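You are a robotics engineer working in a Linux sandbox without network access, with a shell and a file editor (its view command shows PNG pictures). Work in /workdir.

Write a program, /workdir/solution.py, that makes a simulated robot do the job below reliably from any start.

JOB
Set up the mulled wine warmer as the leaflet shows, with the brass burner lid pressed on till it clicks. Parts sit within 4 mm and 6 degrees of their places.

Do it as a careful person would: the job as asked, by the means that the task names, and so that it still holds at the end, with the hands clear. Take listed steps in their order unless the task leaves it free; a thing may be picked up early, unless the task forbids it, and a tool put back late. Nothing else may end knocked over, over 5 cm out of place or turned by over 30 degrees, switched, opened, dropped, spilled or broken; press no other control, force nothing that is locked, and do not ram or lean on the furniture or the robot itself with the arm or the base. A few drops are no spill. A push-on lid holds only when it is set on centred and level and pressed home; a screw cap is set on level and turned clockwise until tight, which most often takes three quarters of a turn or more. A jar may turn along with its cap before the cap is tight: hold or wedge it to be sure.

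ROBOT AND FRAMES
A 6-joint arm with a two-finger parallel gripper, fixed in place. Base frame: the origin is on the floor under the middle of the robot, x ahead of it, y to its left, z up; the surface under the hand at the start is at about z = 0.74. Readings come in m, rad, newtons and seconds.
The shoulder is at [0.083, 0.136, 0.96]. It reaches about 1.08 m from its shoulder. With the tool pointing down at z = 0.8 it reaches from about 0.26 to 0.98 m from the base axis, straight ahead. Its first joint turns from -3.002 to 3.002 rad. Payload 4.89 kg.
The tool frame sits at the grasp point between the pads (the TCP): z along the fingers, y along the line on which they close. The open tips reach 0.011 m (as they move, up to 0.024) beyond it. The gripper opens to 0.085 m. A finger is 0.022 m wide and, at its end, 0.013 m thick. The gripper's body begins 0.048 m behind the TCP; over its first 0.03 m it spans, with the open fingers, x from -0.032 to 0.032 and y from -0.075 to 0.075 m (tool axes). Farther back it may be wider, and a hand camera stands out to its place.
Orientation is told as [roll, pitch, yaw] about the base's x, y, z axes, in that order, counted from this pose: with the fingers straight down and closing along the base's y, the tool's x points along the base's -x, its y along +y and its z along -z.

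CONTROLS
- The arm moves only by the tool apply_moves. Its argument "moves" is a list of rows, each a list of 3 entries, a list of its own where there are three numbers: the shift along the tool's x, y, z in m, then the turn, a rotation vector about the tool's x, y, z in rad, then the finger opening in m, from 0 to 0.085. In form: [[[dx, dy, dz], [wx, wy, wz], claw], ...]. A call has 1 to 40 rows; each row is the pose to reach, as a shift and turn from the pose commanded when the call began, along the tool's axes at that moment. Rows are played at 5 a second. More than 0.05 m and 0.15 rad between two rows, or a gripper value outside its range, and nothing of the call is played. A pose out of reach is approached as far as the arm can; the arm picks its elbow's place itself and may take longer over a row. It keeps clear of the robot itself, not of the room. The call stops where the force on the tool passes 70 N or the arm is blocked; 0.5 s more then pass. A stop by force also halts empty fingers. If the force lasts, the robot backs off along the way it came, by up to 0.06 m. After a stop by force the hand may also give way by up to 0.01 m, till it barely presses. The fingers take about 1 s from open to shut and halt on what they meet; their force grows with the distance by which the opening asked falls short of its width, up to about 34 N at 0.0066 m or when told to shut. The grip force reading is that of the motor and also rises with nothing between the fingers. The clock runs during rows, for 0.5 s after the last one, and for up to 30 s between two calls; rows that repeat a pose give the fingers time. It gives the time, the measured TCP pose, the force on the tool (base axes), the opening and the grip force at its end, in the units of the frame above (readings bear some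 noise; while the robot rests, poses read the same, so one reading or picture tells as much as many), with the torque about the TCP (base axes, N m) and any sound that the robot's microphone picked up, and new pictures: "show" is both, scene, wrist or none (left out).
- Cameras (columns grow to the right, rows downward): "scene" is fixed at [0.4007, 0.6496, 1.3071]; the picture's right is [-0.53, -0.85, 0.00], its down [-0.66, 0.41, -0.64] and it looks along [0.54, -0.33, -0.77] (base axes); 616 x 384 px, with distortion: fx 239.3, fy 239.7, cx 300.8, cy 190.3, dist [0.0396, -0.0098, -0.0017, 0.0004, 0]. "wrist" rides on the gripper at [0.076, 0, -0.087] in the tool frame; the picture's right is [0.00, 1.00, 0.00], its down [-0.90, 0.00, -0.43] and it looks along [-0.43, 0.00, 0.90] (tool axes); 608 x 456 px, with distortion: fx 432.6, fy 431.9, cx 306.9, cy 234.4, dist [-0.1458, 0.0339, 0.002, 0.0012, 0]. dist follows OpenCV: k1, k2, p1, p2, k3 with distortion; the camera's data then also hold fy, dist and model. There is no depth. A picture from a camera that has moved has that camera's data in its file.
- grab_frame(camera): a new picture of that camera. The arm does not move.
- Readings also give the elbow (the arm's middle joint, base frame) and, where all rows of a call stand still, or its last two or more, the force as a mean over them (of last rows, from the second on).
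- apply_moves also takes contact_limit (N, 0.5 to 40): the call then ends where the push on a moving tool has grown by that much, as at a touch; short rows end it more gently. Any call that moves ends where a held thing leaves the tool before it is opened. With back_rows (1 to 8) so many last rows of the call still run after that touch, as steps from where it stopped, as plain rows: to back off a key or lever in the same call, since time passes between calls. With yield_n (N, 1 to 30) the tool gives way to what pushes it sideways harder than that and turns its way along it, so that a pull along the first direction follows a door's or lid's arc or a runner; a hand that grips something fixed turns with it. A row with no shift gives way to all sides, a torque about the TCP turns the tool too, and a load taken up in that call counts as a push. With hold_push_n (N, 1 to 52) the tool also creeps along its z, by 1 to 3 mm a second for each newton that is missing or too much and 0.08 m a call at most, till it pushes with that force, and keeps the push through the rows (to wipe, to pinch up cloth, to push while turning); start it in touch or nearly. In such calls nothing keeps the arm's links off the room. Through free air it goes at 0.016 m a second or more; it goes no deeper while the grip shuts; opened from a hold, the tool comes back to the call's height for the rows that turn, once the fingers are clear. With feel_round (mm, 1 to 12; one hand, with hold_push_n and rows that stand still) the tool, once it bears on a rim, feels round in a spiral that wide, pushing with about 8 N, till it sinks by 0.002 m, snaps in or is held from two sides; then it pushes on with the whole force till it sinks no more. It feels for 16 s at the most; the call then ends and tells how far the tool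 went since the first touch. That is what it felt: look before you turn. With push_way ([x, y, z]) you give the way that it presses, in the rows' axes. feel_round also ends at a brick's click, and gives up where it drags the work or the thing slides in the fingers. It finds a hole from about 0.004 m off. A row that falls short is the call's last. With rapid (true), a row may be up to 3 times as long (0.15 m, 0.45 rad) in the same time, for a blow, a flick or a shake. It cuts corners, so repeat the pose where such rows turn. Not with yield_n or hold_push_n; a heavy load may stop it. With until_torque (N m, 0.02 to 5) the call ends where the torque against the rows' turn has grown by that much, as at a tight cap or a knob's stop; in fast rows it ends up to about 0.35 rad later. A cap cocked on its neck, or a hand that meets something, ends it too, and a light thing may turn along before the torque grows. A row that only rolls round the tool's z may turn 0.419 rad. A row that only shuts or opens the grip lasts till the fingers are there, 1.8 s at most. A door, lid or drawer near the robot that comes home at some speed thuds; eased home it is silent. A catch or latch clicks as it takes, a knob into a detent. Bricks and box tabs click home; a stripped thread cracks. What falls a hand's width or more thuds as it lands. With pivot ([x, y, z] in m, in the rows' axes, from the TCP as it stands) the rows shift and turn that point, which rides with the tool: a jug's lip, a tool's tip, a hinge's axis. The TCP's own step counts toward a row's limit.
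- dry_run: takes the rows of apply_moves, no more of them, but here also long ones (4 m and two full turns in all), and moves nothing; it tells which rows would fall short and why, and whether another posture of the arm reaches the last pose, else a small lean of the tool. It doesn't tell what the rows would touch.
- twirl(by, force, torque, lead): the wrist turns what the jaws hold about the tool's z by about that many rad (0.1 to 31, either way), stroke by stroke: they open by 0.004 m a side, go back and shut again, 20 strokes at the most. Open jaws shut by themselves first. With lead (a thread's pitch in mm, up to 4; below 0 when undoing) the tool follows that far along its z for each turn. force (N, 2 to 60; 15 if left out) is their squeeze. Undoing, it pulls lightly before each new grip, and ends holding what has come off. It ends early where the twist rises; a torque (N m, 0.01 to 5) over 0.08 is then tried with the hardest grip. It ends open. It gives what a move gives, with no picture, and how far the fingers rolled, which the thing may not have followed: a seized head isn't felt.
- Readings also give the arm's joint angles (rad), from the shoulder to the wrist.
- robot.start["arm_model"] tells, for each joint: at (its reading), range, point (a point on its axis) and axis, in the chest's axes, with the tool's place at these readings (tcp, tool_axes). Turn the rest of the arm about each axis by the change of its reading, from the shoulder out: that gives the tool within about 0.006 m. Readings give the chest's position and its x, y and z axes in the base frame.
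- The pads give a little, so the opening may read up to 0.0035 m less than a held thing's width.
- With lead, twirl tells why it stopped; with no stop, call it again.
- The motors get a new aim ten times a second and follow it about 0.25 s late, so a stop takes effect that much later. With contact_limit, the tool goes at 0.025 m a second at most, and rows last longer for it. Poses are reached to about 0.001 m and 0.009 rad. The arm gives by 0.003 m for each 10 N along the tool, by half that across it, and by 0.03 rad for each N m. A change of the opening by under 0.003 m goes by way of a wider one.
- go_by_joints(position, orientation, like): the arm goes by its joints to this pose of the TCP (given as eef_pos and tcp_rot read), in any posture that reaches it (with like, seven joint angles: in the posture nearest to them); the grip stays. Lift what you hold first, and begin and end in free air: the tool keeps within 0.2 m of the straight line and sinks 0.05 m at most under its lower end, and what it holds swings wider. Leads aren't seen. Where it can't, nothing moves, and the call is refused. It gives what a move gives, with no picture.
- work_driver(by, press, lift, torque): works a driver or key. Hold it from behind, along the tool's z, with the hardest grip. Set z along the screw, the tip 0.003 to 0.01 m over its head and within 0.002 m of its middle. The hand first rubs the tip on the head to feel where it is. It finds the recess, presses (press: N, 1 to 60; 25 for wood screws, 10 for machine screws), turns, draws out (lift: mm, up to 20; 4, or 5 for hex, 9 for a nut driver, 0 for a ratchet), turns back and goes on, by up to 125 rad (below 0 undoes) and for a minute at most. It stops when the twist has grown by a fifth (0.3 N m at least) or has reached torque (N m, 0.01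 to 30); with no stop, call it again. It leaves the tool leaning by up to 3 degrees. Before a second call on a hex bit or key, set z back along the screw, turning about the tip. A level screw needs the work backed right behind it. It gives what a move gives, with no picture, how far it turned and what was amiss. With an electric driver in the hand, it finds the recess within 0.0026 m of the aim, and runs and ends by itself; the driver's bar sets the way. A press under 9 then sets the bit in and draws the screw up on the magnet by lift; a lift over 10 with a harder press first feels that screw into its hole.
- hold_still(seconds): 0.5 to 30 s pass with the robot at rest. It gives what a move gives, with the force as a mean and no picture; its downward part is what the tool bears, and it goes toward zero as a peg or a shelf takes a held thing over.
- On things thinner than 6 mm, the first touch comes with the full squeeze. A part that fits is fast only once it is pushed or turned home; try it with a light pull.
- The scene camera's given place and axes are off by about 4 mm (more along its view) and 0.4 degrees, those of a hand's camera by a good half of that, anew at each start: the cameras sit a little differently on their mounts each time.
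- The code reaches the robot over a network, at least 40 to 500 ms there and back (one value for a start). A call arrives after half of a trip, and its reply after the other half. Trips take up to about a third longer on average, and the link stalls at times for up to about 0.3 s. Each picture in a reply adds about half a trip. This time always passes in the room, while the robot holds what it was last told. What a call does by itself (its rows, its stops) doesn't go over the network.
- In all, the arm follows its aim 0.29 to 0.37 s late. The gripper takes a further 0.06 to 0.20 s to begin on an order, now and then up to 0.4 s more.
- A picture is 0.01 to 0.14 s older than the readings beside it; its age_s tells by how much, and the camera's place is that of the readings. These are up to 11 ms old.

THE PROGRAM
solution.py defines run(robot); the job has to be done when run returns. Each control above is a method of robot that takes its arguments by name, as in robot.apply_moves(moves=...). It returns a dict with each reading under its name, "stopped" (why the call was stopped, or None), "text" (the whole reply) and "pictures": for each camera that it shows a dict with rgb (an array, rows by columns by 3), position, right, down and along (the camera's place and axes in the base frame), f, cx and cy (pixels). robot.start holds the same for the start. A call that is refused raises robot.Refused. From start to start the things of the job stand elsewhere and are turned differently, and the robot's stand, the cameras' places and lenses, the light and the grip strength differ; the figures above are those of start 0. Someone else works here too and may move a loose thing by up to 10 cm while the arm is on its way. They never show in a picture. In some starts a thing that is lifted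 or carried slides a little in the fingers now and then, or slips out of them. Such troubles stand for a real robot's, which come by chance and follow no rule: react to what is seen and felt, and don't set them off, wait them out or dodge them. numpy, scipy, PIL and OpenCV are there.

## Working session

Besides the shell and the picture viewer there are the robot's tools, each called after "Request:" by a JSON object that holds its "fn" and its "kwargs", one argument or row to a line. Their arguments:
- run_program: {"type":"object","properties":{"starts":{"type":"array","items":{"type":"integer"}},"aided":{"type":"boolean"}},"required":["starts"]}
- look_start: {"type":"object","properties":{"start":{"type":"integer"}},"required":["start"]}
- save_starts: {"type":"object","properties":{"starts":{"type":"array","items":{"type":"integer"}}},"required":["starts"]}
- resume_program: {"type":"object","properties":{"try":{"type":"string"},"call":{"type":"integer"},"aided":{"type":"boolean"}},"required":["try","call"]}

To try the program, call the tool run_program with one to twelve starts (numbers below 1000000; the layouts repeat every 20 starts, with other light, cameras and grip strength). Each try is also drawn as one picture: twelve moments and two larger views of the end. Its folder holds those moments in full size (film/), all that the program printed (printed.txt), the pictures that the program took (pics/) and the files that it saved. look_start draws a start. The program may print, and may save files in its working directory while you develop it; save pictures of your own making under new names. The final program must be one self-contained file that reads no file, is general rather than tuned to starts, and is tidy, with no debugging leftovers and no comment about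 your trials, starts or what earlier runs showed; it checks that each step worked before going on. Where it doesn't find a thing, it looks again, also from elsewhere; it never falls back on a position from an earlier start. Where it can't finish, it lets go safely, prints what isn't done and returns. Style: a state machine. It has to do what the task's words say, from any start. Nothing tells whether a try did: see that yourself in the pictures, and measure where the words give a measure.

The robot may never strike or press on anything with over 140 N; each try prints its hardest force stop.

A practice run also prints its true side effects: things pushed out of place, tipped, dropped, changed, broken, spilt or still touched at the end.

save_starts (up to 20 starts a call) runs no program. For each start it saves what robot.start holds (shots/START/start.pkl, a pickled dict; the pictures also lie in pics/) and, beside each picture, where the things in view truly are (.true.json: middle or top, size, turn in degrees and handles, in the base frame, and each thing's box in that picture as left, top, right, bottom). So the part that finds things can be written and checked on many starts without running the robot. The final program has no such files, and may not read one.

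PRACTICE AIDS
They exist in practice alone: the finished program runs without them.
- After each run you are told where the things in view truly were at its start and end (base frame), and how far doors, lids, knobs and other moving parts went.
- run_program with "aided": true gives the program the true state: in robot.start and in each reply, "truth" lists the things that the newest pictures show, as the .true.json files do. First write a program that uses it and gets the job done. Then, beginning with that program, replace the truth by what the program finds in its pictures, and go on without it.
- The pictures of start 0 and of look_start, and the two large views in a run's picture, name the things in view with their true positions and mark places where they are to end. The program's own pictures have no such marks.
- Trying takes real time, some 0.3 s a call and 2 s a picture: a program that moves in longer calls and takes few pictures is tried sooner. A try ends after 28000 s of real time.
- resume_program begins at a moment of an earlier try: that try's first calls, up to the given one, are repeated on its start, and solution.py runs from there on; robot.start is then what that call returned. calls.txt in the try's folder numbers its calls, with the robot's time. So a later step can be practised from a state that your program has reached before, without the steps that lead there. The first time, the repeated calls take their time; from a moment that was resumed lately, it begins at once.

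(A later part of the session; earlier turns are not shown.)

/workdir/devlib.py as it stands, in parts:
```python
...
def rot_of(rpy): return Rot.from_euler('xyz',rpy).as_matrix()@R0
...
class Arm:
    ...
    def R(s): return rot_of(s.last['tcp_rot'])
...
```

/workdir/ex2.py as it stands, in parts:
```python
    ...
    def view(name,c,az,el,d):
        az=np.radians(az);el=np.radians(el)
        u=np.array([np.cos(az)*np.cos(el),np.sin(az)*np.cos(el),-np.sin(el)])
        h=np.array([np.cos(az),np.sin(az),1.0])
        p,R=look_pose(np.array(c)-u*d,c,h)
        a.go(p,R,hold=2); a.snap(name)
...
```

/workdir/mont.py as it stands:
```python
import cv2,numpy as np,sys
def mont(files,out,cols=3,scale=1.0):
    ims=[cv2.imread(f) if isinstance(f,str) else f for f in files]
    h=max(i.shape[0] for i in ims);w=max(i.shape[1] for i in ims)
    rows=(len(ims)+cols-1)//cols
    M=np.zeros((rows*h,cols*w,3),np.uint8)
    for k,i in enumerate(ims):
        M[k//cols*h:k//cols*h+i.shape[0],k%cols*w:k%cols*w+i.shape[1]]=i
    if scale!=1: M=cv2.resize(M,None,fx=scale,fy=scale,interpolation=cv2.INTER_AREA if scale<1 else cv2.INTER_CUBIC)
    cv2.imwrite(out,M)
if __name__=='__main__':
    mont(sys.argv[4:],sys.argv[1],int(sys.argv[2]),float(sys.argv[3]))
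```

```bash
cd /workdir; cat runs/006_start12/printed.txt | sed "s/'size': [^]]*], //; s/'name': //"
```

```text
   err [-1.2 -0.5  0. ] [-0. -2. -4.]
   err [-0.1 -0.3  1.1] [-0. -2.  4.]
   err [-0.2 -0.3  0.3] [-1.  7. -4.]
grip 14.4 [0.5316, -0.0822, 0.7753] [0.002, -0.002, -0.148] F [-1.0, 0.0, 0.0] [-0.03, -0.02, 0.02] op 0.0475 37.8 None {'mean force': [0.09, 0.09, 0.28]}
lift 15.7 [0.5331, -0.0822, 0.8046] [0.002, -0.002, -0.148] F [-0.4, -0.1, -1.2] [0.03, -0.02, 0.01] op 0.0475 38.1 None {'mean force': [-0.41, 0.48, -0.46]}
{'fuel cup', 'centre': [0.533, -0.082, 0.786], 'yaw': -64.0, 'tilt': 0, 'foot_top_z': [0.769, 0.803]}
up 18.2 [0.5298, -0.0829, 1.0311] [0.002, -0.002, -0.148] F [-0.6, -0.3, -0.7] [-0.04, 0.01, 0.01] op 0.0475 38.5 None {'mean force': [-0.38, 0.29, -0.12]}
over 20.9 [0.5971, 0.265, 1.0308] [0.003, -0.005, 0.832] F [0.4, -0.3, -0.9] [0.02, 0.01, 0.02] op 0.0475 38.3 None {'mean force': [0.28, 0.91, -0.53]}
{'fuel cup', 'centre': [0.597, 0.265, 1.013], 'yaw': -8.0, 'tilt': 0, 'foot_top_z': [0.996, 1.03]}
   err [ 2.6 -7.2 -0.7] [-5. -3.  2.]
   err [-0.3  1.8  0.8] [5. 7. 1.]
   err [0.  0.5 0.5] [-5. -2.  2.]
{'fuel cup', 'centre': [0.596, 0.26, 0.791], 'yaw': -7.0, 'tilt': 0, 'foot_top_z': [0.774, 0.808]}
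STOP stopped in row 10: the force on the tool changed by as much as was asked; the commanded pose now lies on the row's line, as far along as the tool got
down 29.4 [0.5947, 0.2589, 0.7855] [-0.004, 0.002, 0.831] F [-0.7, 0.1, 0.1] [0.01, 0.02, -0.02] op 0.0475 37.9 stopped in row 10: the force on the tool changed by as much as was asked; the commanded pose now lies on the row's line, as far along as the tool got {'stopped in row 10': "the force on the tool changed by as much as was asked; the commanded pose now lies on the row's line, as far along as the tool got"}
   z err 0.0004999999999999449
{'fuel cup', 'centre': [0.595, 0.259, 0.767], 'yaw': -8.0, 'tilt': 0, 'foot_top_z': [0.75, 0.784]}
open 31.3 [0.5947, 0.2589, 0.7855] [-0.004, 0.002, 0.831] F [-0.6, -0.5, -0.1] [-0.02, 0.0, -0.01] op 0.0623 0.0 None {'mean force': [0.11, -0.19, 0.01]}
{'fuel cup', 'centre': [0.595, 0.259, 0.767], 'yaw': -7.0, 'tilt': 0, 'foot_top_z': [0.75, 0.784]}
   err [0.2 1.4 0.5] [ 2. -5.  1.]
   err [ 0.4 -0.4  0.7] [1. 3. 1.]
   err [-0.6  0.7  0.8] [0. 4. 1.]
grip 45.5 [0.4722, 0.1916, 0.7768] [0.0, -0.005, 0.381] F [-1.0, -0.6, 0.1] [-0.02, 0.0, 0.0] op 0.031 38.6 None {'mean force': [0.03, 0.12, 0.16]}
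lift 46.8 [0.4728, 0.1918, 0.8092] [0.0, -0.005, 0.381] F [-0.2, -0.9, 0.7] [-0.01, 0.01, 0.02] op 0.031 39.0 None {'mean force': [-0.4, -0.34, 0.08]}
{'brass burner lid', 'centre': [0.473, 0.192, 0.783], 'yaw': 39.0, 'tilt': 0, 'foot_top_z': [0.772, 0.794]}
up 49.1 [0.4727, 0.193, 1.0316] [0.0, -0.005, 0.381] F [-1.0, -0.2, -0.1] [-0.01, 0.01, -0.01] op 0.031 38.9 None {'mean force': [-0.73, -0.19, 0.68]}
over 51.0 [0.5948, 0.2568, 1.0292] [-0.009, 0.0, 0.839] F [-0.2, 0.7, 0.1] [0.03, -0.02, -0.01] op 0.031 38.4 None {'mean force': [0.87, 0.55, -0.03]}
{'brass burner lid', 'centre': [0.595, 0.256, 1.004], 'yaw': 65.0, 'tilt': 1, 'foot_top_z': [0.992, 1.015]}
   err [-4.   3.2 -2. ] [3. 3. 1.]
   err [ 0.   0.4 -0.3] [3. 3. 1.]
   err [ 1.3 -0.5  0.8] [3. 3. 1.]
{'brass burner lid', 'centre': [0.595, 0.259, 0.812], 'yaw': 65.0, 'tilt': 1, 'foot_top_z': [0.8, 0.823]}
STOP stopped in row 9: the force on the tool changed by as much as was asked; the commanded pose now lies on the row's line, as far along as the tool got
down 59.1 [0.5963, 0.2602, 0.8161] [-0.007, 0.002, 0.84] F [-0.3, 0.6, -0.7] [0.03, -0.01, -0.02] op 0.031 39.1 stopped in row 9: the force on the tool changed by as much as was asked; the commanded pose now lies on the row's line, as far along as the tool got {'stopped in row 9': "the force on the tool changed by as much as was asked; the commanded pose now lies on the row's line, as far along as the tool got"}
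   z err 0.0030999999999999917
time: 62.8
eef_pos: [0.5971, 0.2602, 0.8114]
tcp_rot: [0.0, -0.007, 0.836]
ft_force: [-8.1, 0.7, 43.4]
mean force: [-7.14, -0.31, 37.8]
ft_torque: [-0.09, 0.44, -0.01]
opening: 0.031
grip_force: 38.7
joint angles: [0.223, 0.506, 0.0, 1.857, 2.368, 1.567, -0.613]
elbow: [0.2642, 0.0542, 1.328]
joints allow a turn about the tool's z of: [3.665, -2.443]
chest position: [-0.0008, -0.0003, 0.9601]
chest axes: [[1.0, 0.0, 0.001], [0.0, 1.0, 0.0004], [-0.001, -0.0004, 1.0]]
heard: snap
press 62.8 [0.5971, 0.2602, 0.8114] [0.0, -0.007, 0.836] F [-8.1, 0.7, 43.4] [-0.09, 0.44, -0.01] op 0.031 38.7 None {'mean force': [-7.14, -0.31, 37.8], 'heard': 'snap'}
{'brass burner lid', 'centre': [0.597, 0.26, 0.789], 'yaw': 63.0, 'tilt': 0, 'foot_top_z': [0.778, 0.8]}
open 65.5 [0.5971, 0.2604, 0.8117] [0.0, -0.002, 0.834] F [-0.1, -0.1, 0.2] [0.01, -0.01, -0.02] op 0.0451 0.0 None {'mean force': [0.08, -0.23, 0.14]}
{'brass burner lid', 'centre': [0.597, 0.26, 0.789], 'yaw': 63.0, 'tilt': 0, 'foot_top_z': [0.778, 0.8]}
   err [ 0.5 -2.  -1.2] [-0.  3.  2.]
   err [ 0.4 -0.8  0.2] [-0. -5. -7.]
   err [0.3 0.1 0.1] [-1.  4. -0.]
grip 80.6 [0.541, 0.5524, 0.8143] [-0.004, -0.005, 0.157] F [0.0, -0.5, 0.4] [-0.06, 0.0, -0.01] op 0.0048 37.9 None {'mean force': [-0.09, -0.13, 0.07]}
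lift 81.9 [0.5406, 0.5534, 0.844] [0.003, -0.003, 0.157] F [0.0, 0.0, -4.7] [0.21, 0.01, -0.01] op 0.0048 37.4 None {'mean force': [-0.25, -0.21, -3.14]}
{'copper kettle', 'centre': [0.55, 0.497, 0.813], 'yaw': 10.0, 'tilt': 1, 'foot_top_z': [0.767, 0.859]}
up 84.2 [0.5406, 0.5531, 1.0291] [0.0, -0.002, 0.157] F [0.6, -0.7, -3.8] [0.19, 0.03, 0.02] op 0.0048 37.6 None {'mean force': [-0.12, -0.21, -2.63]}
over 87.6 [0.5374, 0.2566, 1.0289] [0.0, -0.002, 1.625] F [-1.0, 0.5, -3.3] [0.0, 0.2, 0.04] op 0.0048 37.8 None {'mean force': [-0.05, -0.49, -3.86]}
{'copper kettle', 'centre': [0.595, 0.26, 0.998], 'yaw': 94.0, 'tilt': 1, 'foot_top_z': [0.953, 1.044]}
   err [-2.8 -0.5  0.7] [ 2. -2. -0.]
   err [ 1.4 -0.  -0.5] [-7.  3. -0.]
   err [ 0.3 -0.3  0.4] [ 2.  1. -0.]
{'copper kettle', 'centre': [0.594, 0.261, 0.88], 'yaw': 94.0, 'tilt': 1, 'foot_top_z': [0.834, 0.926]}
STOP stopped in row 10: the force on the tool changed by as much as was asked; the commanded pose now lies on the row's line, as far along as the tool got
down 95.5 [0.5384, 0.2568, 0.8877] [-0.009, -0.003, 1.623] F [-0.8, 0.0, -1.9] [-0.1, 0.15, 0.03] op 0.0048 37.2 stopped in row 10: the force on the tool changed by as much as was asked; the commanded pose now lies on the row's line, as far along as the tool got {'stopped in row 10': "the force on the tool changed by as much as was asked; the commanded pose now lies on the row's line, as far along as the tool got"}
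   z err 0.0027000000000001467
{'copper kettle', 'centre': [0.596, 0.26, 0.858], 'yaw': 94.0, 'tilt': 0, 'foot_top_z': [0.813, 0.902]}
open 97.6 [0.5386, 0.2568, 0.8879] [0.0, -0.003, 1.623] F [0.1, 0.4, 0.1] [-0.01, -0.05, -0.01] op 0.0301 0.0 None {'mean force': [-0.04, 0.02, -0.36]}
{'copper kettle', 'centre': [0.596, 0.26, 0.857], 'yaw': 94.0, 'tilt': 0, 'foot_top_z': [0.813, 0.902]}
   err [-0.6  2.8 -0.1] [ 1. -2.  2.]
   err [ 0.5 -1.4  0.7] [ 1.  7. -6.]
   err [ 0.5 -0.7 -0.3] [ 2. -2.  2.]
grip 113.8 [0.6461, -0.1285, 0.8037] [-0.004, -0.004, -0.194] F [0.1, -0.9, -1.1] [-0.01, 0.04, 0.01] op 0.0399 38.1 None {'mean force': [-0.09, -0.06, 0.11]}
lift 115.0 [0.6458, -0.1271, 0.8351] [-0.004, -0.004, -0.194] F [-0.1, -0.1, 0.0] [0.01, 0.05, 0.02] op 0.0399 37.7 None {'mean force': [-0.22, 0.03, -0.03]}
{'spice basket', 'centre': [0.645, -0.127, 0.8], 'yaw': -76.0, 'tilt': 0, 'foot_top_z': [0.771, 0.829]}
up 117.4 [0.6496, -0.1298, 1.0265] [-0.004, -0.004, -0.194] F [0.0, 0.5, -0.4] [-0.03, 0.01, -0.01] op 0.0399 37.7 None {'mean force': [-0.23, 0.23, 0.13]}
over 121.1 [0.592, 0.2628, 1.0347] [0.002, -0.003, 1.621] F [-0.6, 0.1, -0.4] [0.02, 0.0, 0.02] op 0.0399 38.2 None {'mean force': [-0.18, 0.25, -0.63]}
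{'spice basket', 'centre': [0.592, 0.262, 1.0], 'yaw': 28.0, 'tilt': 0, 'foot_top_z': [0.971, 1.029]}
   err [ 0.8 -3.5 -2. ] [ 3.  0. -2.]
   err [0.2 0.2 0. ] [-7.  2.  7.]
   err [ 0.2  0.2 -0.1] [ 3.  1. -2.]
{'spice basket', 'centre': [0.596, 0.26, 0.868], 'yaw': 28.0, 'tilt': 0, 'foot_top_z': [0.839, 0.897]}
STOP stopped in row 10: the force on the tool changed by as much as was asked; the commanded pose now lies on the row's line, as far along as the tool got
down 128.9 [0.5973, 0.2611, 0.8806] [-0.005, -0.002, 1.621] F [-0.5, -0.9, -0.1] [0.05, 0.07, 0.0] op 0.0399 38.0 stopped in row 10: the force on the tool changed by as much as was asked; the commanded pose now lies on the row's line, as far along as the tool got {'stopped in row 10': "the force on the tool changed by as much as was asked; the commanded pose now lies on the row's line, as far along as the tool got"}
   z err 0.0026000000000001577
{'spice basket', 'centre': [0.598, 0.261, 0.846], 'yaw': 28.0, 'tilt': 0, 'foot_top_z': [0.817, 0.875]}
open 130.8 [0.5973, 0.2611, 0.8807] [-0.005, -0.004, 1.621] F [-0.4, -1.0, 0.0] [0.02, 0.01, -0.02] op 0.0528 0.2 None {'mean force': [-0.07, 0.15, -0.01]}
{'spice basket', 'centre': [0.598, 0.261, 0.846], 'yaw': 28.0, 'tilt': 0, 'foot_top_z': [0.817, 0.875]}
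   err [-3.5 -0.3  0. ] [-5.  2. -3.]
   err [-0.1  0.7  0.2] [3. 2. 6.]
   err [ 0.6 -0.3  0.3] [ 5. -7. -3.]
grip 146.9 [0.4397, 0.0838, 0.7643] [-0.005, 0.0, 0.021] F [0.4, 0.8, 3.7] [0.02, -0.02, 0.02] op 0.0547 38.1 None {'mean force': [-0.29, 0.2, 1.5]}
lift 148.2 [0.4394, 0.0848, 0.7927] [-0.005, 0.002, 0.021] F [-0.5, -0.5, -1.2] [-0.01, -0.01, -0.04] op 0.0547 38.2 None {'mean force': [-0.51, 0.1, -0.7]}
{'sugar cradle', 'centre': [0.44, 0.085, 0.777], 'yaw': -179.0, 'tilt': 0, 'foot_top_z': [0.768, 0.785]}
up 150.7 [0.4407, 0.0827, 1.0309] [-0.005, 0.002, 0.021] F [0.4, 0.3, -0.8] [-0.01, -0.03, 0.0] op 0.0547 38.2 None {'mean force': [-0.65, -0.11, -0.3]}
over 154.2 [0.5959, 0.261, 1.0307] [-0.004, 0.0, 1.623] F [-0.1, -0.1, -1.7] [0.01, 0.02, 0.01] op 0.0547 38.1 None {'mean force': [0.76, 0.15, -1.12]}
{'sugar cradle', 'centre': [0.596, 0.262, 1.015], 'yaw': -88.0, 'tilt': 0, 'foot_top_z': [1.006, 1.024]}
   err [-0.3 -1.1  1.2] [-0.  5. -0.]
   err [0.5 0.9 0.9] [ 0. -5. -0.]
   err [ 0.6  0.2 -0.6] [-0.  6. -0.]
{'sugar cradle', 'centre': [0.596, 0.261, 0.924], 'yaw': -88.0, 'tilt': 0, 'foot_top_z': [0.916, 0.933]}
STOP stopped in row 10: the force on the tool changed by as much as was asked; the commanded pose now lies on the row's line, as far along as the tool got
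down 161.9 [0.5962, 0.2605, 0.9174] [0.002, -0.002, 1.629] F [-3.2, -1.2, -0.4] [-0.01, 0.05, 0.3] op 0.0547 37.9 stopped in row 10: the force on the tool changed by as much as was asked; the commanded pose now lies on the row's line, as far along as the tool got {'stopped in row 10': "the force on the tool changed by as much as was asked; the commanded pose now lies on the row's line, as far along as the tool got"}
   z err 0.0013999999999999568
{'sugar cradle', 'centre': [0.596, 0.261, 0.902], 'yaw': -87.0, 'tilt': 0, 'foot_top_z': [0.893, 0.91]}
open 164.2 [0.5962, 0.2605, 0.9174] [0.0, -0.002, 1.629] F [0.4, -0.2, -0.5] [0.02, 0.03, -0.02] op 0.0683 0.1 None {'mean force': [0.08, 0.04, -0.14]}
{'sugar cradle', 'centre': [0.596, 0.261, 0.902], 'yaw': -87.0, 'tilt': 0, 'foot_top_z': [0.893, 0.91]}
   err [ 3.1 -1.   1.5] [-4. -0. -0.]
   err [-0.6 -0.2 -0.1] [-4. -0. -0.]
   err [-0.5 -0.3 -0.1] [ 5. -1.  8.]
grip 180.0 [0.6354, 0.0637, 0.812] [0.0, 0.0, 0.1] F [-0.4, 0.3, -0.1] [-0.01, -0.03, 0.03] op 0.0393 38.1 None {'mean force': [0.07, 0.12, 0.1]}
lift 181.3 [0.6359, 0.0638, 0.8421] [0.0, 0.0, 0.1] F [0.6, -0.5, -1.2] [-0.01, -0.03, -0.03] op 0.0393 37.7 None {'mean force': [-0.29, -0.11, -1.03]}
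{'sugar loaf', 'centre': [0.636, 0.064, 0.821], 'yaw': 166.0, 'tilt': 0, 'foot_top_z': [0.77, 0.872]}
up 183.6 [0.6351, 0.066, 1.0304] [0.0, 0.0, 0.1] F [-0.1, -0.3, -1.6] [-0.02, 0.01, 0.03] op 0.0393 37.7 None {'mean force': [-0.34, -0.17, -0.95]}
over 186.9 [0.598, 0.261, 1.0286] [0.004, 0.002, 1.62] F [0.0, -0.5, -1.9] [0.0, -0.01, 0.0] op 0.0393 37.7 None {'mean force': [0.07, 0.49, -1.29]}
{'sugar loaf', 'centre': [0.598, 0.261, 1.008], 'yaw': -107.0, 'tilt': 0, 'foot_top_z': [0.956, 1.059]}
   err [-0.7 -0.5 -0.4] [-2. -2.  4.]
   err [ 0.3 -1.3  0.4] [ 7.  0. -5.]
   err [ 0.1 -0.1  0. ] [-2. -0.  3.]
{'sugar loaf', 'centre': [0.595, 0.261, 0.972], 'yaw': -106.0, 'tilt': 0, 'foot_top_z': [0.921, 1.023]}
STOP stopped in row 10: the force on the tool changed by as much as was asked; the commanded pose now lies on the row's line, as far along as the tool got
down 194.6 [0.5958, 0.2608, 0.9685] [-0.002, 0.002, 1.618] F [-0.2, -0.8, 0.2] [-0.02, 0.0, -0.01] op 0.0393 37.7 stopped in row 10: the force on the tool changed by as much as was asked; the commanded pose now lies on the row's line, as far along as the tool got {'stopped in row 10': "the force on the tool changed by as much as was asked; the commanded pose now lies on the row's line, as far along as the tool got"}
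   z err 0.000500000000000056
{'sugar loaf', 'centre': [0.596, 0.261, 0.947], 'yaw': -107.0, 'tilt': 0, 'foot_top_z': [0.896, 0.998]}
open 196.5 [0.5957, 0.2599, 0.9684] [-0.002, 0.002, 1.618] F [0.3, 0.6, 0.1] [0.0, -0.01, 0.01] op 0.0651 0.0 None {'mean force': [-0.17, -0.11, 0.02]}
{'sugar loaf', 'centre': [0.596, 0.261, 0.947], 'yaw': -107.0, 'tilt': 0, 'foot_top_z': [0.896, 0.998]}
```

```bash
cd /workdir; R=runs/006_start12; python3 mont.py /tmp/a.png 5 0.6 $R/snap_{cup,lid,kettle,basket,cradle,loaf}_{hi,at,over,pre,done}.png
```

```text
(no output)
```

View /tmp/a.png

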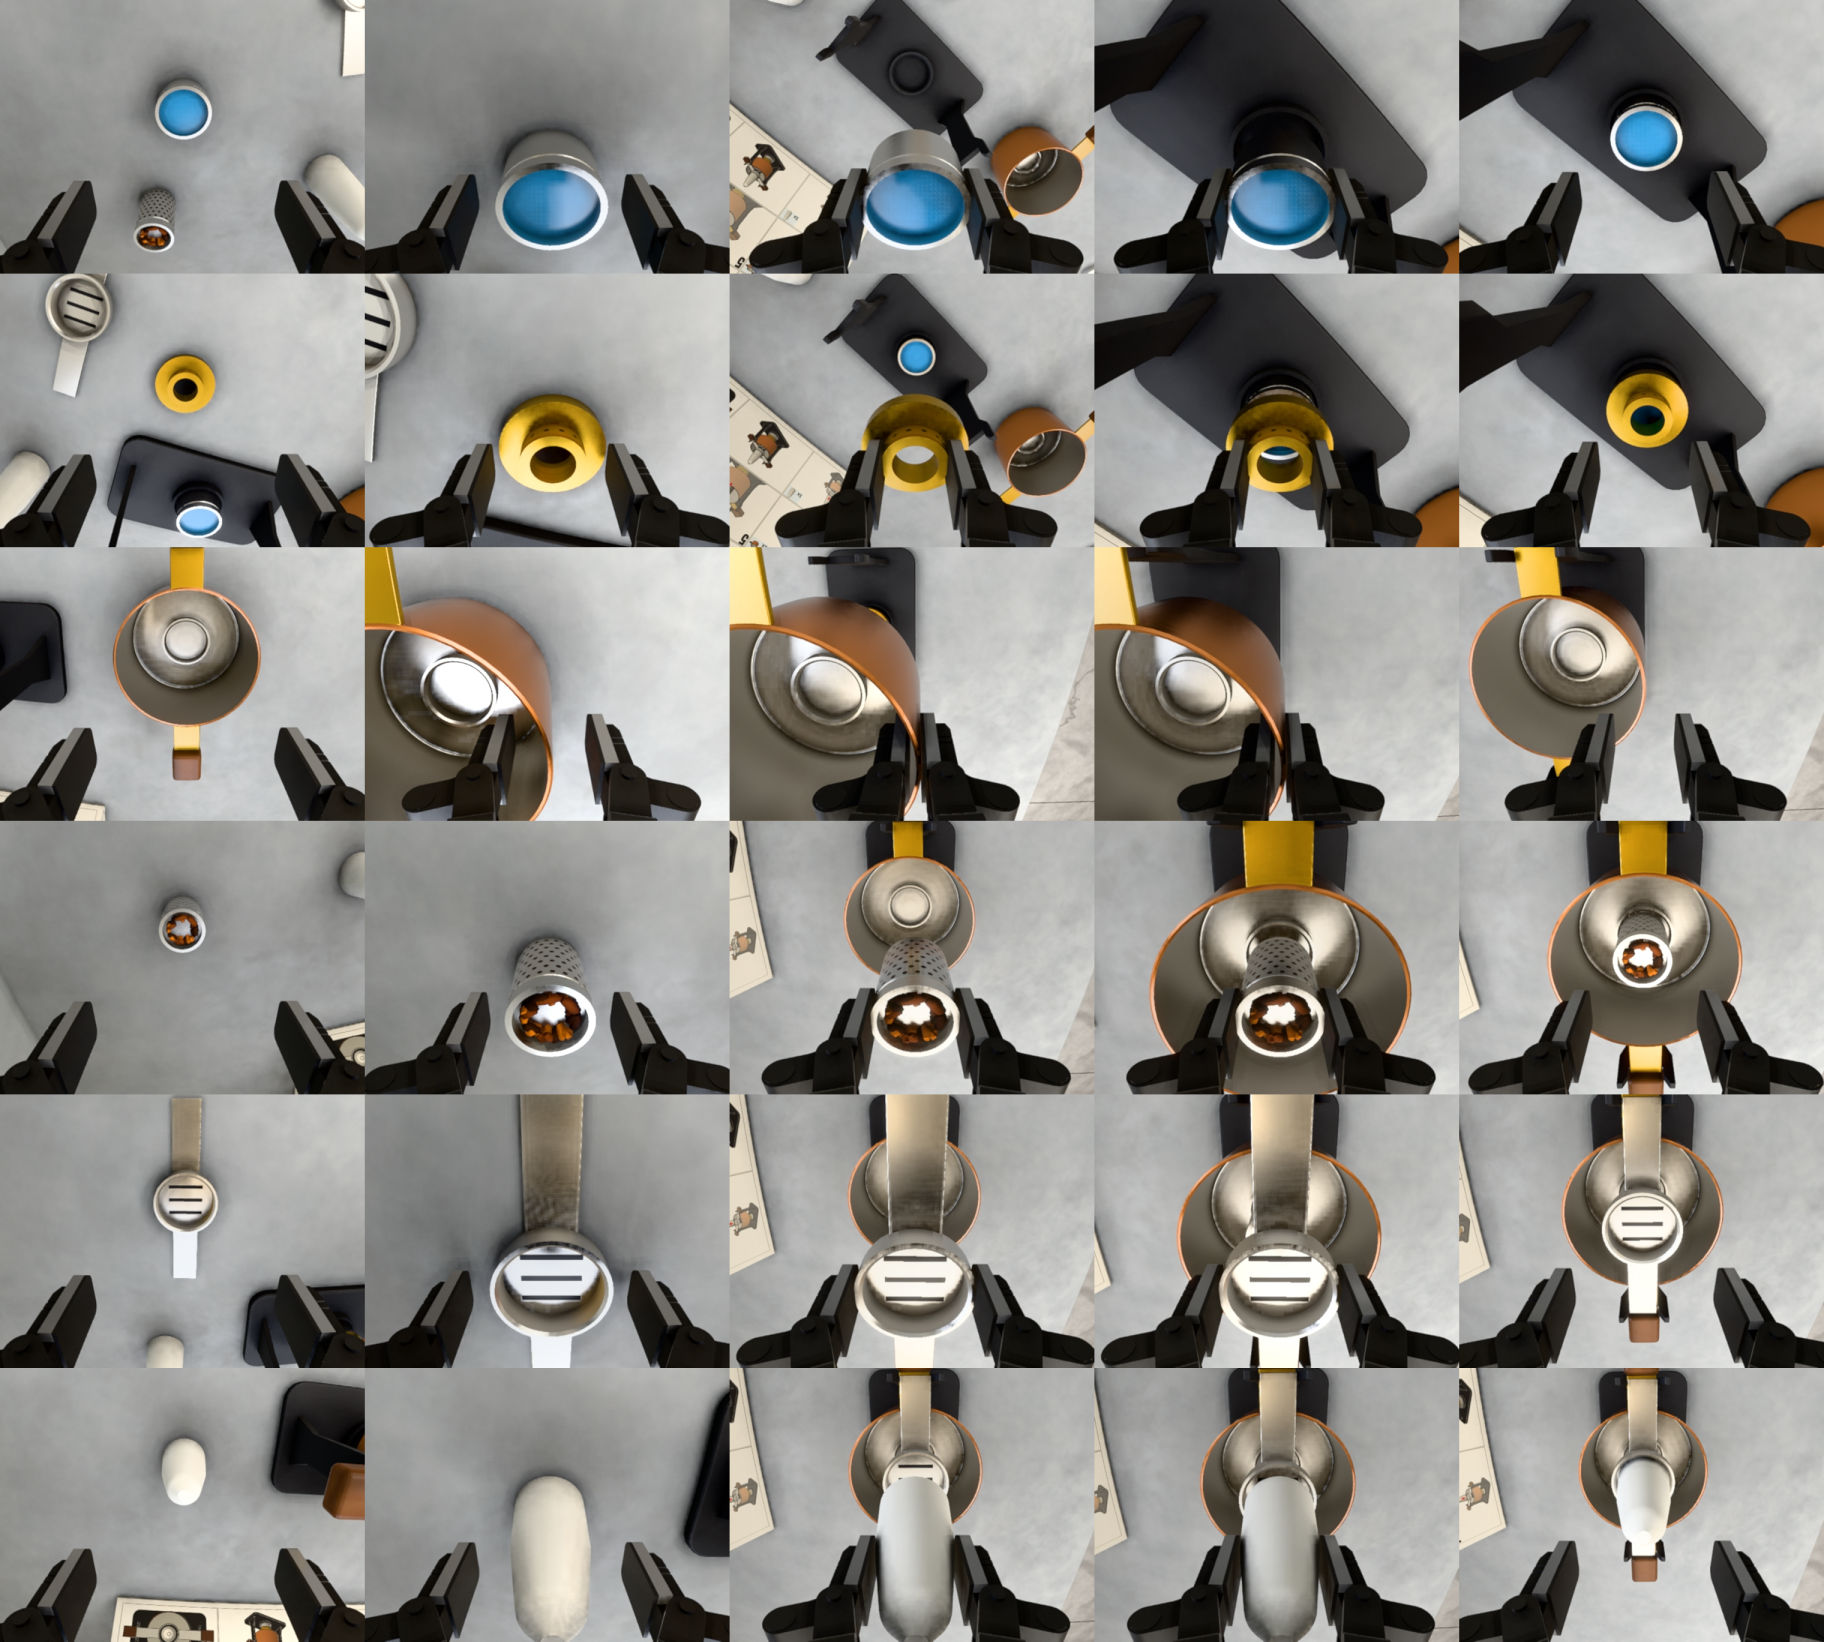

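```bash
cd /workdir; df -h . | tail -1; cat > ex5.py <<'E'
def run(robot):
    p=np.array(robot.start['eef_pos']);R=rot_of(robot.start['tcp_rot'])
    def mv(d,w=(0,0,0),n=1,hold=0,**kw):
        nonlocal p,R
        d=np.array(d,float);w=np.array(w,float)
        rows=[[list(d*k/n),list(w*k/n),.085] for k in range(1,n+1)];rows+=[rows[-1]]*hold
        o=robot.apply_moves(moves=rows,**kw)
        p=p+R@d;R=R@Rot.from_rotvec(w).as_matrix()
        print(o['time'],d*1e3,w,n,hold,kw,'err',((np.array(o['eef_pos'])-p)*1e3).round(1),(Rot.from_matrix(rot_of(o['tcp_rot'])@R.T).as_rotvec()*1e3).round(0))
    mv([0,0,0])
    for i in range(5): mv([0,0,.01])
    mv([0,0,0]);mv([0,0,0],hold=5)
    for i in range(4): mv([0,0,-.002])
    for i in range(4): mv([0.0005,0,0])
    for i in range(4): mv([0.0002,0,0])
    for i in range(3): mv([0.00005,0,0])
    for i in range(3): mv([0.0,0,0],[0,.002,0])
    for i in range(3): mv([0.0,0,0],[0,.0003,0])
    for i in range(3): mv([0.0,0,0],[0,0,.1])
    for i in range(3): mv([0,0,.01],n=3,contact_limit=5)
    mv([0,0,0],hold=2)
    mv([0.2,0,0],n=5);mv([0,0,0]);mv([-0.2,0,0],n=5,hold=2);mv([0,0,0])
    print(robot.dry_run(moves=[[[-.6,0,.2],[0,0,0],.05]]))
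    print(robot.dry_run(moves=[[[-.1,0,.2],[0,0,0],.05]]))
E
cat devlib.py ex5.py > solution.py
```

```text
/dev/vda        252G  1.6G   80G   2% /
```

Request:
{"fn": "run_program", "kwargs": {
  "starts": [12]
}}

```text
start 12: the program ran to its end; ended at 42 s after 42 calls; force stops 0; side effects: none; picture: runs/007_start12/film.png
truly, at the start (base frame, m): iron warmer stand middle [0.596, 0.26, 0.825], turned -87.0 degrees; fuel cup middle [0.532, -0.082, 0.757], turned -64.0 degrees; copper kettle middle [0.55, 0.494, 0.784], turned 9.0 degrees; spice basket middle [0.646, -0.128, 0.769], turned -76.0 degrees; sugar cradle middle [0.44, 0.084, 0.748], turned -179.0 degrees; sugar loaf middle [0.636, 0.064, 0.791], turned 166.0 degrees; brass burner lid middle [0.472, 0.193, 0.751], turned 39.0 degrees
truly, at the end (base frame, m): iron warmer stand middle [0.596, 0.26, 0.825], turned -87.0 degrees; fuel cup middle [0.532, -0.082, 0.757], turned -64.0 degrees; copper kettle middle [0.55, 0.494, 0.784], turned 9.0 degrees; spice basket middle [0.646, -0.128, 0.769], turned -76.0 degrees; sugar cradle middle [0.44, 0.084, 0.748], turned -179.0 degrees; sugar loaf middle [0.636, 0.064, 0.791], turned 166.0 degrees; brass burner lid middle [0.472, 0.193, 0.751], turned 39.0 degrees
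0. 0.]
13.4 [0.5 0.  0. ] [0. 0. 0.] 1 0 {} err [0.3 0.  0.1] [0. 0. 0.]
14.3 [0.5 0.  0. ] [0. 0. 0.] 1 0 {} err [0.9 0.  0.1] [0. 0. 0.]
15.2 [0.5 0.  0. ] [0. 0. 0.] 1 0 {} err [1.3 0.  0.1] [0. 0. 0.]
16.1 [0.5 0.  0. ] [0. 0. 0.] 1 0 {} err [ 0.6 -0.1 -0.1] [0. 0. 0.]
17.0 [0.2 0.  0. ] [0. 0. 0.] 1 0 {} err [ 0.8 -0.1 -0.1] [0. 0. 0.]
18.1 [0.2 0.  0. ] [0. 0. 0.] 1 0 {} err [0.1 0.7 0. ] [0. 0. 0.]
19.0 [0.2 0.  0. ] [0. 0. 0.] 1 0 {} err [ 0.3 -0.3 -0.1] [0. 0. 0.]
20.1 [0.2 0.  0. ] [0. 0. 0.] 1 0 {} err [ 0.5 -0.3 -0.1] [0. 0. 0.]
21.0 [0.05 0.   0.  ] [0. 0. 0.] 1 0 {} err [ 0.5 -0.3 -0.1] [0. 0. 0.]
21.9 [0.05 0.   0.  ] [0. 0. 0.] 1 0 {} err [-0.4  0.9 -0.1] [0. 0. 0.]
22.8 [0.05 0.   0.  ] [0. 0. 0.] 1 0 {} err [-0.4  0.9 -0.1] [0. 0. 0.]
23.6 [0. 0. 0.] [0.    0.002 0.   ] 1 0 {} err [-0.4  0.9 -0.1] [ 0. -2.  0.]
24.5 [0. 0. 0.] [0.    0.002 0.   ] 1 0 {} err [-0.5 -0.2 -0.1] [ 0. -4.  0.]
25.4 [0. 0. 0.] [0.    0.002 0.   ] 1 0 {} err [-1.3  0.8  0. ] [0. 3. 0.]
26.3 [0. 0. 0.] [0.     0.0003 0.    ] 1 0 {} err [-1.3 -0.3  0.1] [0. 3. 0.]
27.2 [0. 0. 0.] [0.     0.0003 0.    ] 1 0 {} err [-0.4 -0.3 -0.2] [0. 2. 0.]
28.1 [0. 0. 0.] [0.     0.0003 0.    ] 1 0 {} err [-0.3  0.   1.1] [0. 2. 0.]
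29.0 [0. 0. 0.] [0.  0.  0.1] 1 0 {} err [-0.3  0.   1.1] [1. 2. 1.]
29.9 [0. 0. 0.] [0.  0.  0.1] 1 0 {} err [-0.3  0.   1.1] [2. 2. 1.]
30.8 [0. 0. 0.] [0.  0.  0.1] 1 0 {} err [-0.3  0.   1.1] [3. 2. 3.]
32.1 [ 0.  0. 10.] [0. 0. 0.] 3 0 {'contact_limit': 5} err [-0.2 -0.1  1.3] [3. 2. 5.]
33.4 [ 0.  0. 10.] [0. 0. 0.] 3 0 {'contact_limit': 5} err [ 0.3 -0.1  0.6] [3. 2. 5.]
34.7 [ 0.  0. 10.] [0. 0. 0.] 3 0 {'contact_limit': 5} err [ 0.1 -1.   0.9] [1. 2. 5.]
36.0 [0. 0. 0.] [0. 0. 0.] 1 2 {} err [ 0.1 -1.   1.2] [3. 2. 5.]
37.7 [200.   0.   0.] [0. 0. 0.] 5 0 {} err [-1.3 -1.1 -0. ] [ 1. -2.  5.]
38.6 [0. 0. 0.] [0. 0. 0.] 1 0 {} err [-0.8 -1.3 -0.3] [3. 2. 5.]
40.7 [-200.    0.    0.] [0. 0. 0.] 5 2 {} err [-0.5  0.3  0.3] [3. 2. 5.]
41.6 [0. 0. 0.] [0. 0. 0.] 1 0 {} err [-0.6  0.3  0.2] [3. 2. 5.]
{'stopped': None, 'text': 'would fall short: row 1 (row 1: joint 3 at its end (1 is at the shoulder); short by 0.093 m and 0.0 rad; no clear posture reaches the last pose from here)', 'would fall short': 'row 1 (row 1: joint 3 at its end (1 is at the shoulder); short by 0.093 m and 0.0 rad; no clear posture reaches the last pose from here)', 'pictures': {}}
{'stopped': None, 'text': 'every row is in reach', 'every row is in reach': '', 'pictures': {}}
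```

```bash
cd /workdir; head -38 runs/007_start12/printed.txt
```

```text
1.4 [0. 0. 0.] [0. 0. 0.] 1 0 {} err [0. 0. 0.] [0. 0. 0.]
2.4 [ 0.  0. 10.] [0. 0. 0.] 1 0 {} err [ 1.2 -0.1 -0.8] [0. 0. 0.]
3.2 [ 0.  0. 10.] [0. 0. 0.] 1 0 {} err [ 0.   0.1 -1.7] [0. 0. 0.]
4.1 [ 0.  0. 10.] [0. 0. 0.] 1 0 {} err [-0.9 -0.2 -1.1] [0. 0. 0.]
5.0 [ 0.  0. 10.] [0. 0. 0.] 1 0 {} err [-0.1  0.  -1.2] [0. 0. 0.]
5.9 [ 0.  0. 10.] [0. 0. 0.] 1 0 {} err [-0.3 -1.2  0.3] [0. 0. 0.]
6.8 [0. 0. 0.] [0. 0. 0.] 1 0 {} err [-0.3 -1.2  0.5] [0. 0. 0.]
8.9 [0. 0. 0.] [0. 0. 0.] 1 5 {} err [-0.3 -1.2  0.5] [0. 0. 0.]
9.8 [ 0.  0. -2.] [0. 0. 0.] 1 0 {} err [-0.4 -1.2  0.5] [0. 0. 0.]
10.7 [ 0.  0. -2.] [0. 0. 0.] 1 0 {} err [-0.3 -1.1 -0.4] [0. 0. 0.]
11.6 [ 0.  0. -2.] [0. 0. 0.] 1 0 {} err [-0.3 -0.2 -0.3] [0. 0. 0.]
12.5 [ 0.  0. -2.] [0. 0. 0.] 1 0 {} err [-0.3 -0.1 -1.1] [0. 0. 0.]
13.4 [0.5 0.  0. ] [0. 0. 0.] 1 0 {} err [0.3 0.  0.1] [0. 0. 0.]
14.3 [0.5 0.  0. ] [0. 0. 0.] 1 0 {} err [0.9 0.  0.1] [0. 0. 0.]
15.2 [0.5 0.  0. ] [0. 0. 0.] 1 0 {} err [1.3 0.  0.1] [0. 0. 0.]
16.1 [0.5 0.  0. ] [0. 0. 0.] 1 0 {} err [ 0.6 -0.1 -0.1] [0. 0. 0.]
17.0 [0.2 0.  0. ] [0. 0. 0.] 1 0 {} err [ 0.8 -0.1 -0.1] [0. 0. 0.]
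18.1 [0.2 0.  0. ] [0. 0. 0.] 1 0 {} err [0.1 0.7 0. ] [0. 0. 0.]
19.0 [0.2 0.  0. ] [0. 0. 0.] 1 0 {} err [ 0.3 -0.3 -0.1] [0. 0. 0.]
20.1 [0.2 0.  0. ] [0. 0. 0.] 1 0 {} err [ 0.5 -0.3 -0.1] [0. 0. 0.]
21.0 [0.05 0.   0.  ] [0. 0. 0.] 1 0 {} err [ 0.5 -0.3 -0.1] [0. 0. 0.]
21.9 [0.05 0.   0.  ] [0. 0. 0.] 1 0 {} err [-0.4  0.9 -0.1] [0. 0. 0.]
22.8 [0.05 0.   0.  ] [0. 0. 0.] 1 0 {} err [-0.4  0.9 -0.1] [0. 0. 0.]
23.6 [0. 0. 0.] [0.    0.002 0.   ] 1 0 {} err [-0.4  0.9 -0.1] [ 0. -2.  0.]
24.5 [0. 0. 0.] [0.    0.002 0.   ] 1 0 {} err [-0.5 -0.2 -0.1] [ 0. -4.  0.]
25.4 [0. 0. 0.] [0.    0.002 0.   ] 1 0 {} err [-1.3  0.8  0. ] [0. 3. 0.]
26.3 [0. 0. 0.] [0.     0.0003 0.    ] 1 0 {} err [-1.3 -0.3  0.1] [0. 3. 0.]
27.2 [0. 0. 0.] [0.     0.0003 0.    ] 1 0 {} err [-0.4 -0.3 -0.2] [0. 2. 0.]
28.1 [0. 0. 0.] [0.     0.0003 0.    ] 1 0 {} err [-0.3  0.   1.1] [0. 2. 0.]
29.0 [0. 0. 0.] [0.  0.  0.1] 1 0 {} err [-0.3  0.   1.1] [1. 2. 1.]
29.9 [0. 0. 0.] [0.  0.  0.1] 1 0 {} err [-0.3  0.   1.1] [2. 2. 1.]
30.8 [0. 0. 0.] [0.  0.  0.1] 1 0 {} err [-0.3  0.   1.1] [3. 2. 3.]
32.1 [ 0.  0. 10.] [0. 0. 0.] 3 0 {'contact_limit': 5} err [-0.2 -0.1  1.3] [3. 2. 5.]
33.4 [ 0.  0. 10.] [0. 0. 0.] 3 0 {'contact_limit': 5} err [ 0.3 -0.1  0.6] [3. 2. 5.]
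34.7 [ 0.  0. 10.] [0. 0. 0.] 3 0 {'contact_limit': 5} err [ 0.1 -1.   0.9] [1. 2. 5.]
36.0 [0. 0. 0.] [0. 0. 0.] 1 2 {} err [ 0.1 -1.   1.2] [3. 2. 5.]
37.7 [200.   0.   0.] [0. 0. 0.] 5 0 {} err [-1.3 -1.1 -0. ] [ 1. -2.  5.]
38.6 [0. 0. 0.] [0. 0. 0.] 1 0 {} err [-0.8 -1.3 -0.3] [3. 2. 5.]
```

```bash
mkdir -p /workdir/src; cd /workdir/src; cat > a_base.py <<'E'
"""Sets up the mulled wine warmer in the order that its leaflet gives.

The fuel cup goes into the stand's ring, the burner lid is pressed onto the cup,
the kettle hangs in the forks, the spice basket goes into the kettle, the cradle
lies across the kettle and the sugar loaf stands in the cradle.

Things are found by fitting models of their shapes to the pictures. A state
machine (class Job) takes each part through look, grasp, carry, seat and check.
Lengths are in metres, angles in radians, poses are 4 x 4 matrices.
"""
from dataclasses import dataclass, field

import cv2
import numpy as np
from scipy.ndimage import map_coordinates, maximum_filter
from scipy.spatial.transform import Rotation

TABLE = 0.74
OPEN = 0.085
UP = np.array([0.0, 0.0, 1.0])
FINGERS_DOWN = np.diag([-1.0, 1.0, -1.0])


# ---------------------------------------------------------------- poses

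def rigid(position=(0, 0, 0), rotation=None):
    pose = np.eye(4)
    pose[:3, 3] = position
    if rotation is not None:
        pose[:3, :3] = rotation
    return pose


def turn(vector):
    return cv2.Rodrigues(np.array(vector, float))[0]


def rotvec(rotation):
    return Rotation.from_matrix(rotation).as_rotvec()


def level(position, yaw=0.0):
    return rigid(position, turn(yaw * UP))


def hand_at(position, yaw, lean=0.0):
    """The tool pointing down, its camera looking toward yaw; lean lifts the view."""
    return rigid(position, turn(yaw * UP) @ turn([0, -lean, 0]) @ FINGERS_DOWN)


def shifted(pose, by):
    return rigid(by) @ pose


def inverse(pose):
    return rigid(-pose[:3, :3].T @ pose[:3, 3], pose[:3, :3].T)


def apply(pose, points):
    return points @ pose[:3, :3].T + pose[:3, 3]


def place(pose):
    return pose[:3, 3].copy()


def yaw_of(pose):
    return np.arctan2(-pose[0, 1], pose[1, 1])


def tilt_of(pose):
    return np.arccos(np.clip(pose[2, 2], -1, 1))


def wrap(angle, period=2 * np.pi):
    return (angle + period / 2) % period - period / 2


def bearing(point):
    return np.arctan2(point[1], point[0])


def heading(yaw):
    return np.array([np.cos(yaw), np.sin(yaw), 0.0])


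def apart(a, b):
    """Distance between two points, seen from above."""
    return np.hypot(a[0] - b[0], a[1] - b[1])


E
cat > b_arm.py <<'E'
# ---------------------------------------------------------------- the arm

def arm_bearing(point):
    """Direction of the arm's plane with the tool at a point: the wrist is offset from it."""
    return bearing(point) - np.arcsin(0.134 / max(np.hypot(point[0], point[1]), 0.2))


def wrist_roll(pose):
    return wrap(yaw_of(pose) - arm_bearing(place(pose)))


def path(start, goal, step=0.04, swing=0.13):
    """Poses along a straight line; the wrist rolls the way that stays inside its range."""
    yaws = [arm_bearing(place(pose)) + wrist_roll(pose) for pose in (start, goal)]
    leans = [turn(-yaw * UP) @ pose[:3, :3] for yaw, pose in zip(yaws, (start, goal))]
    lean = rotvec(leans[1] @ leans[0].T)
    shift, spin = place(goal) - place(start), yaws[1] - yaws[0]
    count = max(1, int(np.ceil(max(np.linalg.norm(shift) / step,
                                   np.hypot(spin, np.linalg.norm(lean)) / swing))))
    return [rigid(place(start) + t * shift, turn((yaws[0] + t * spin) * UP) @ turn(t * lean) @ leans[0])
            for t in np.arange(1, count + 1) / count]


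class Arm:
    """Moves the tool to poses in the base frame and keeps track of the commanded pose."""

    ROWS = 20

    def __init__(self, robot):
        self.robot = robot
        self.reading = robot.start
        self.aim = self.pose
        self.claw = OPEN
        self.heard = ""

    @property
    def pose(self):
        rotation = Rotation.from_euler("xyz", self.reading["tcp_rot"]).as_matrix()
        return rigid(self.reading["eef_pos"], rotation @ FINGERS_DOWN)

    @property
    def opening(self):
        return self.reading["opening"]

    def rows(self, poses):
        steps = [inverse(self.aim) @ pose for pose in poses]
        return [[place(s).tolist(), rotvec(s[:3, :3]).tolist(), float(self.claw)] for s in steps]

    def play(self, poses, **options):
        """Plays the poses; tells whether all of them ran without a stop."""
        for first in range(0, len(poses), self.ROWS):
            chunk = poses[first:first + self.ROWS]
            self.reading = self.robot.apply_moves(moves=self.rows(chunk), **options)
            self.heard += str(self.reading.get("heard", ""))
            self.aim = chunk[-1]
            if self.reading["stopped"] or np.linalg.norm(place(self.aim) - place(self.pose)) > 0.004:
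                self.aim = self.pose
            if self.reading["stopped"]:
                return False
        return True

    def move(self, *goals, claw=None, step=0.04, rest=1, **options):
        if claw is not None:
            self.claw = claw
        poses = [self.aim]
        for goal in goals:
            poses += path(poses[-1], goal, step)
        return self.play(poses[1:] + [poses[-1]] * rest, **options)

    def grip(self, claw):
        self.claw = claw
        return self.play([self.aim] * 2)

    def reaches(self, *goals):
        return "would fall short" not in self.robot.dry_run(moves=self.rows(goals))["text"]


E
cd ..; cat > dev/snapper.py <<'E'
import pickle
def dev_snap(robot,arm,name,cam='wrist'):
    o=robot.grab_frame(camera=cam);pic=dict(o['pictures'][cam])
    pic['rgb']=cv2.imencode('.png',pic['rgb'][:,:,::-1])[1]
    pickle.dump(dict(pic=pic,hand=arm.pose,truth=o.get('truth'),opening=arm.opening),open(f'snap_{name}.pkl','wb'))
    return {t['name'].split()[-1]:t for t in o.get('truth') or []}
E
cat > ex6.py <<'E'
def run(robot):
    a=Arm(robot);T={t['name'].split()[-1]:t for t in robot.start['truth']}
    T.update(dev_snap(robot,a,'scene','scene'));T.update(dev_snap(robot,a,'start'))
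    s=np.array(T['stand']['centre']);az=bearing(s);r=np.hypot(*s[:2])
    v=heading(az)*min(r,.6)+UP*1.16
    first=True
    for k,d in enumerate((70,20,-30,-80,-130)):
        g=hand_at(v,az+np.radians(d),.22)
        if first: a.move(shifted(a.aim,UP*(1.12-a.aim[2,3])),g);first=False
        else: a.move(g)
        T.update(dev_snap(robot,a,f'pan{k}'))
    for k,d in enumerate((-90,90)):
        y=az+np.radians(d);a.move(hand_at(s*[1,1,0]-.03*heading(y)+UP*1.0,y));T.update(dev_snap(robot,a,f'cal{k}'))
    for n in ('kettle','cup','lid','basket','cradle','loaf'):
        c=np.array(T[n]['centre'])*[1,1,0];y=bearing(c);c*=min(1,.9/np.hypot(*c[:2]))
        a.move(shifted(a.aim,UP*(1.0-a.aim[2,3])),hand_at(c+UP*1.0,y),hand_at(c+UP*.96,y));T.update(dev_snap(robot,a,n))
        print(n,a.reading['stopped'],(place(a.pose)-place(a.aim)).round(4))
    print({k:(t['centre'],t['yaw']) for k,t in T.items() if k=='leaflet'})
E
cat src/a_base.py src/b_arm.py dev/snapper.py ex6.py > solution.py
```

```text
(no output)
```

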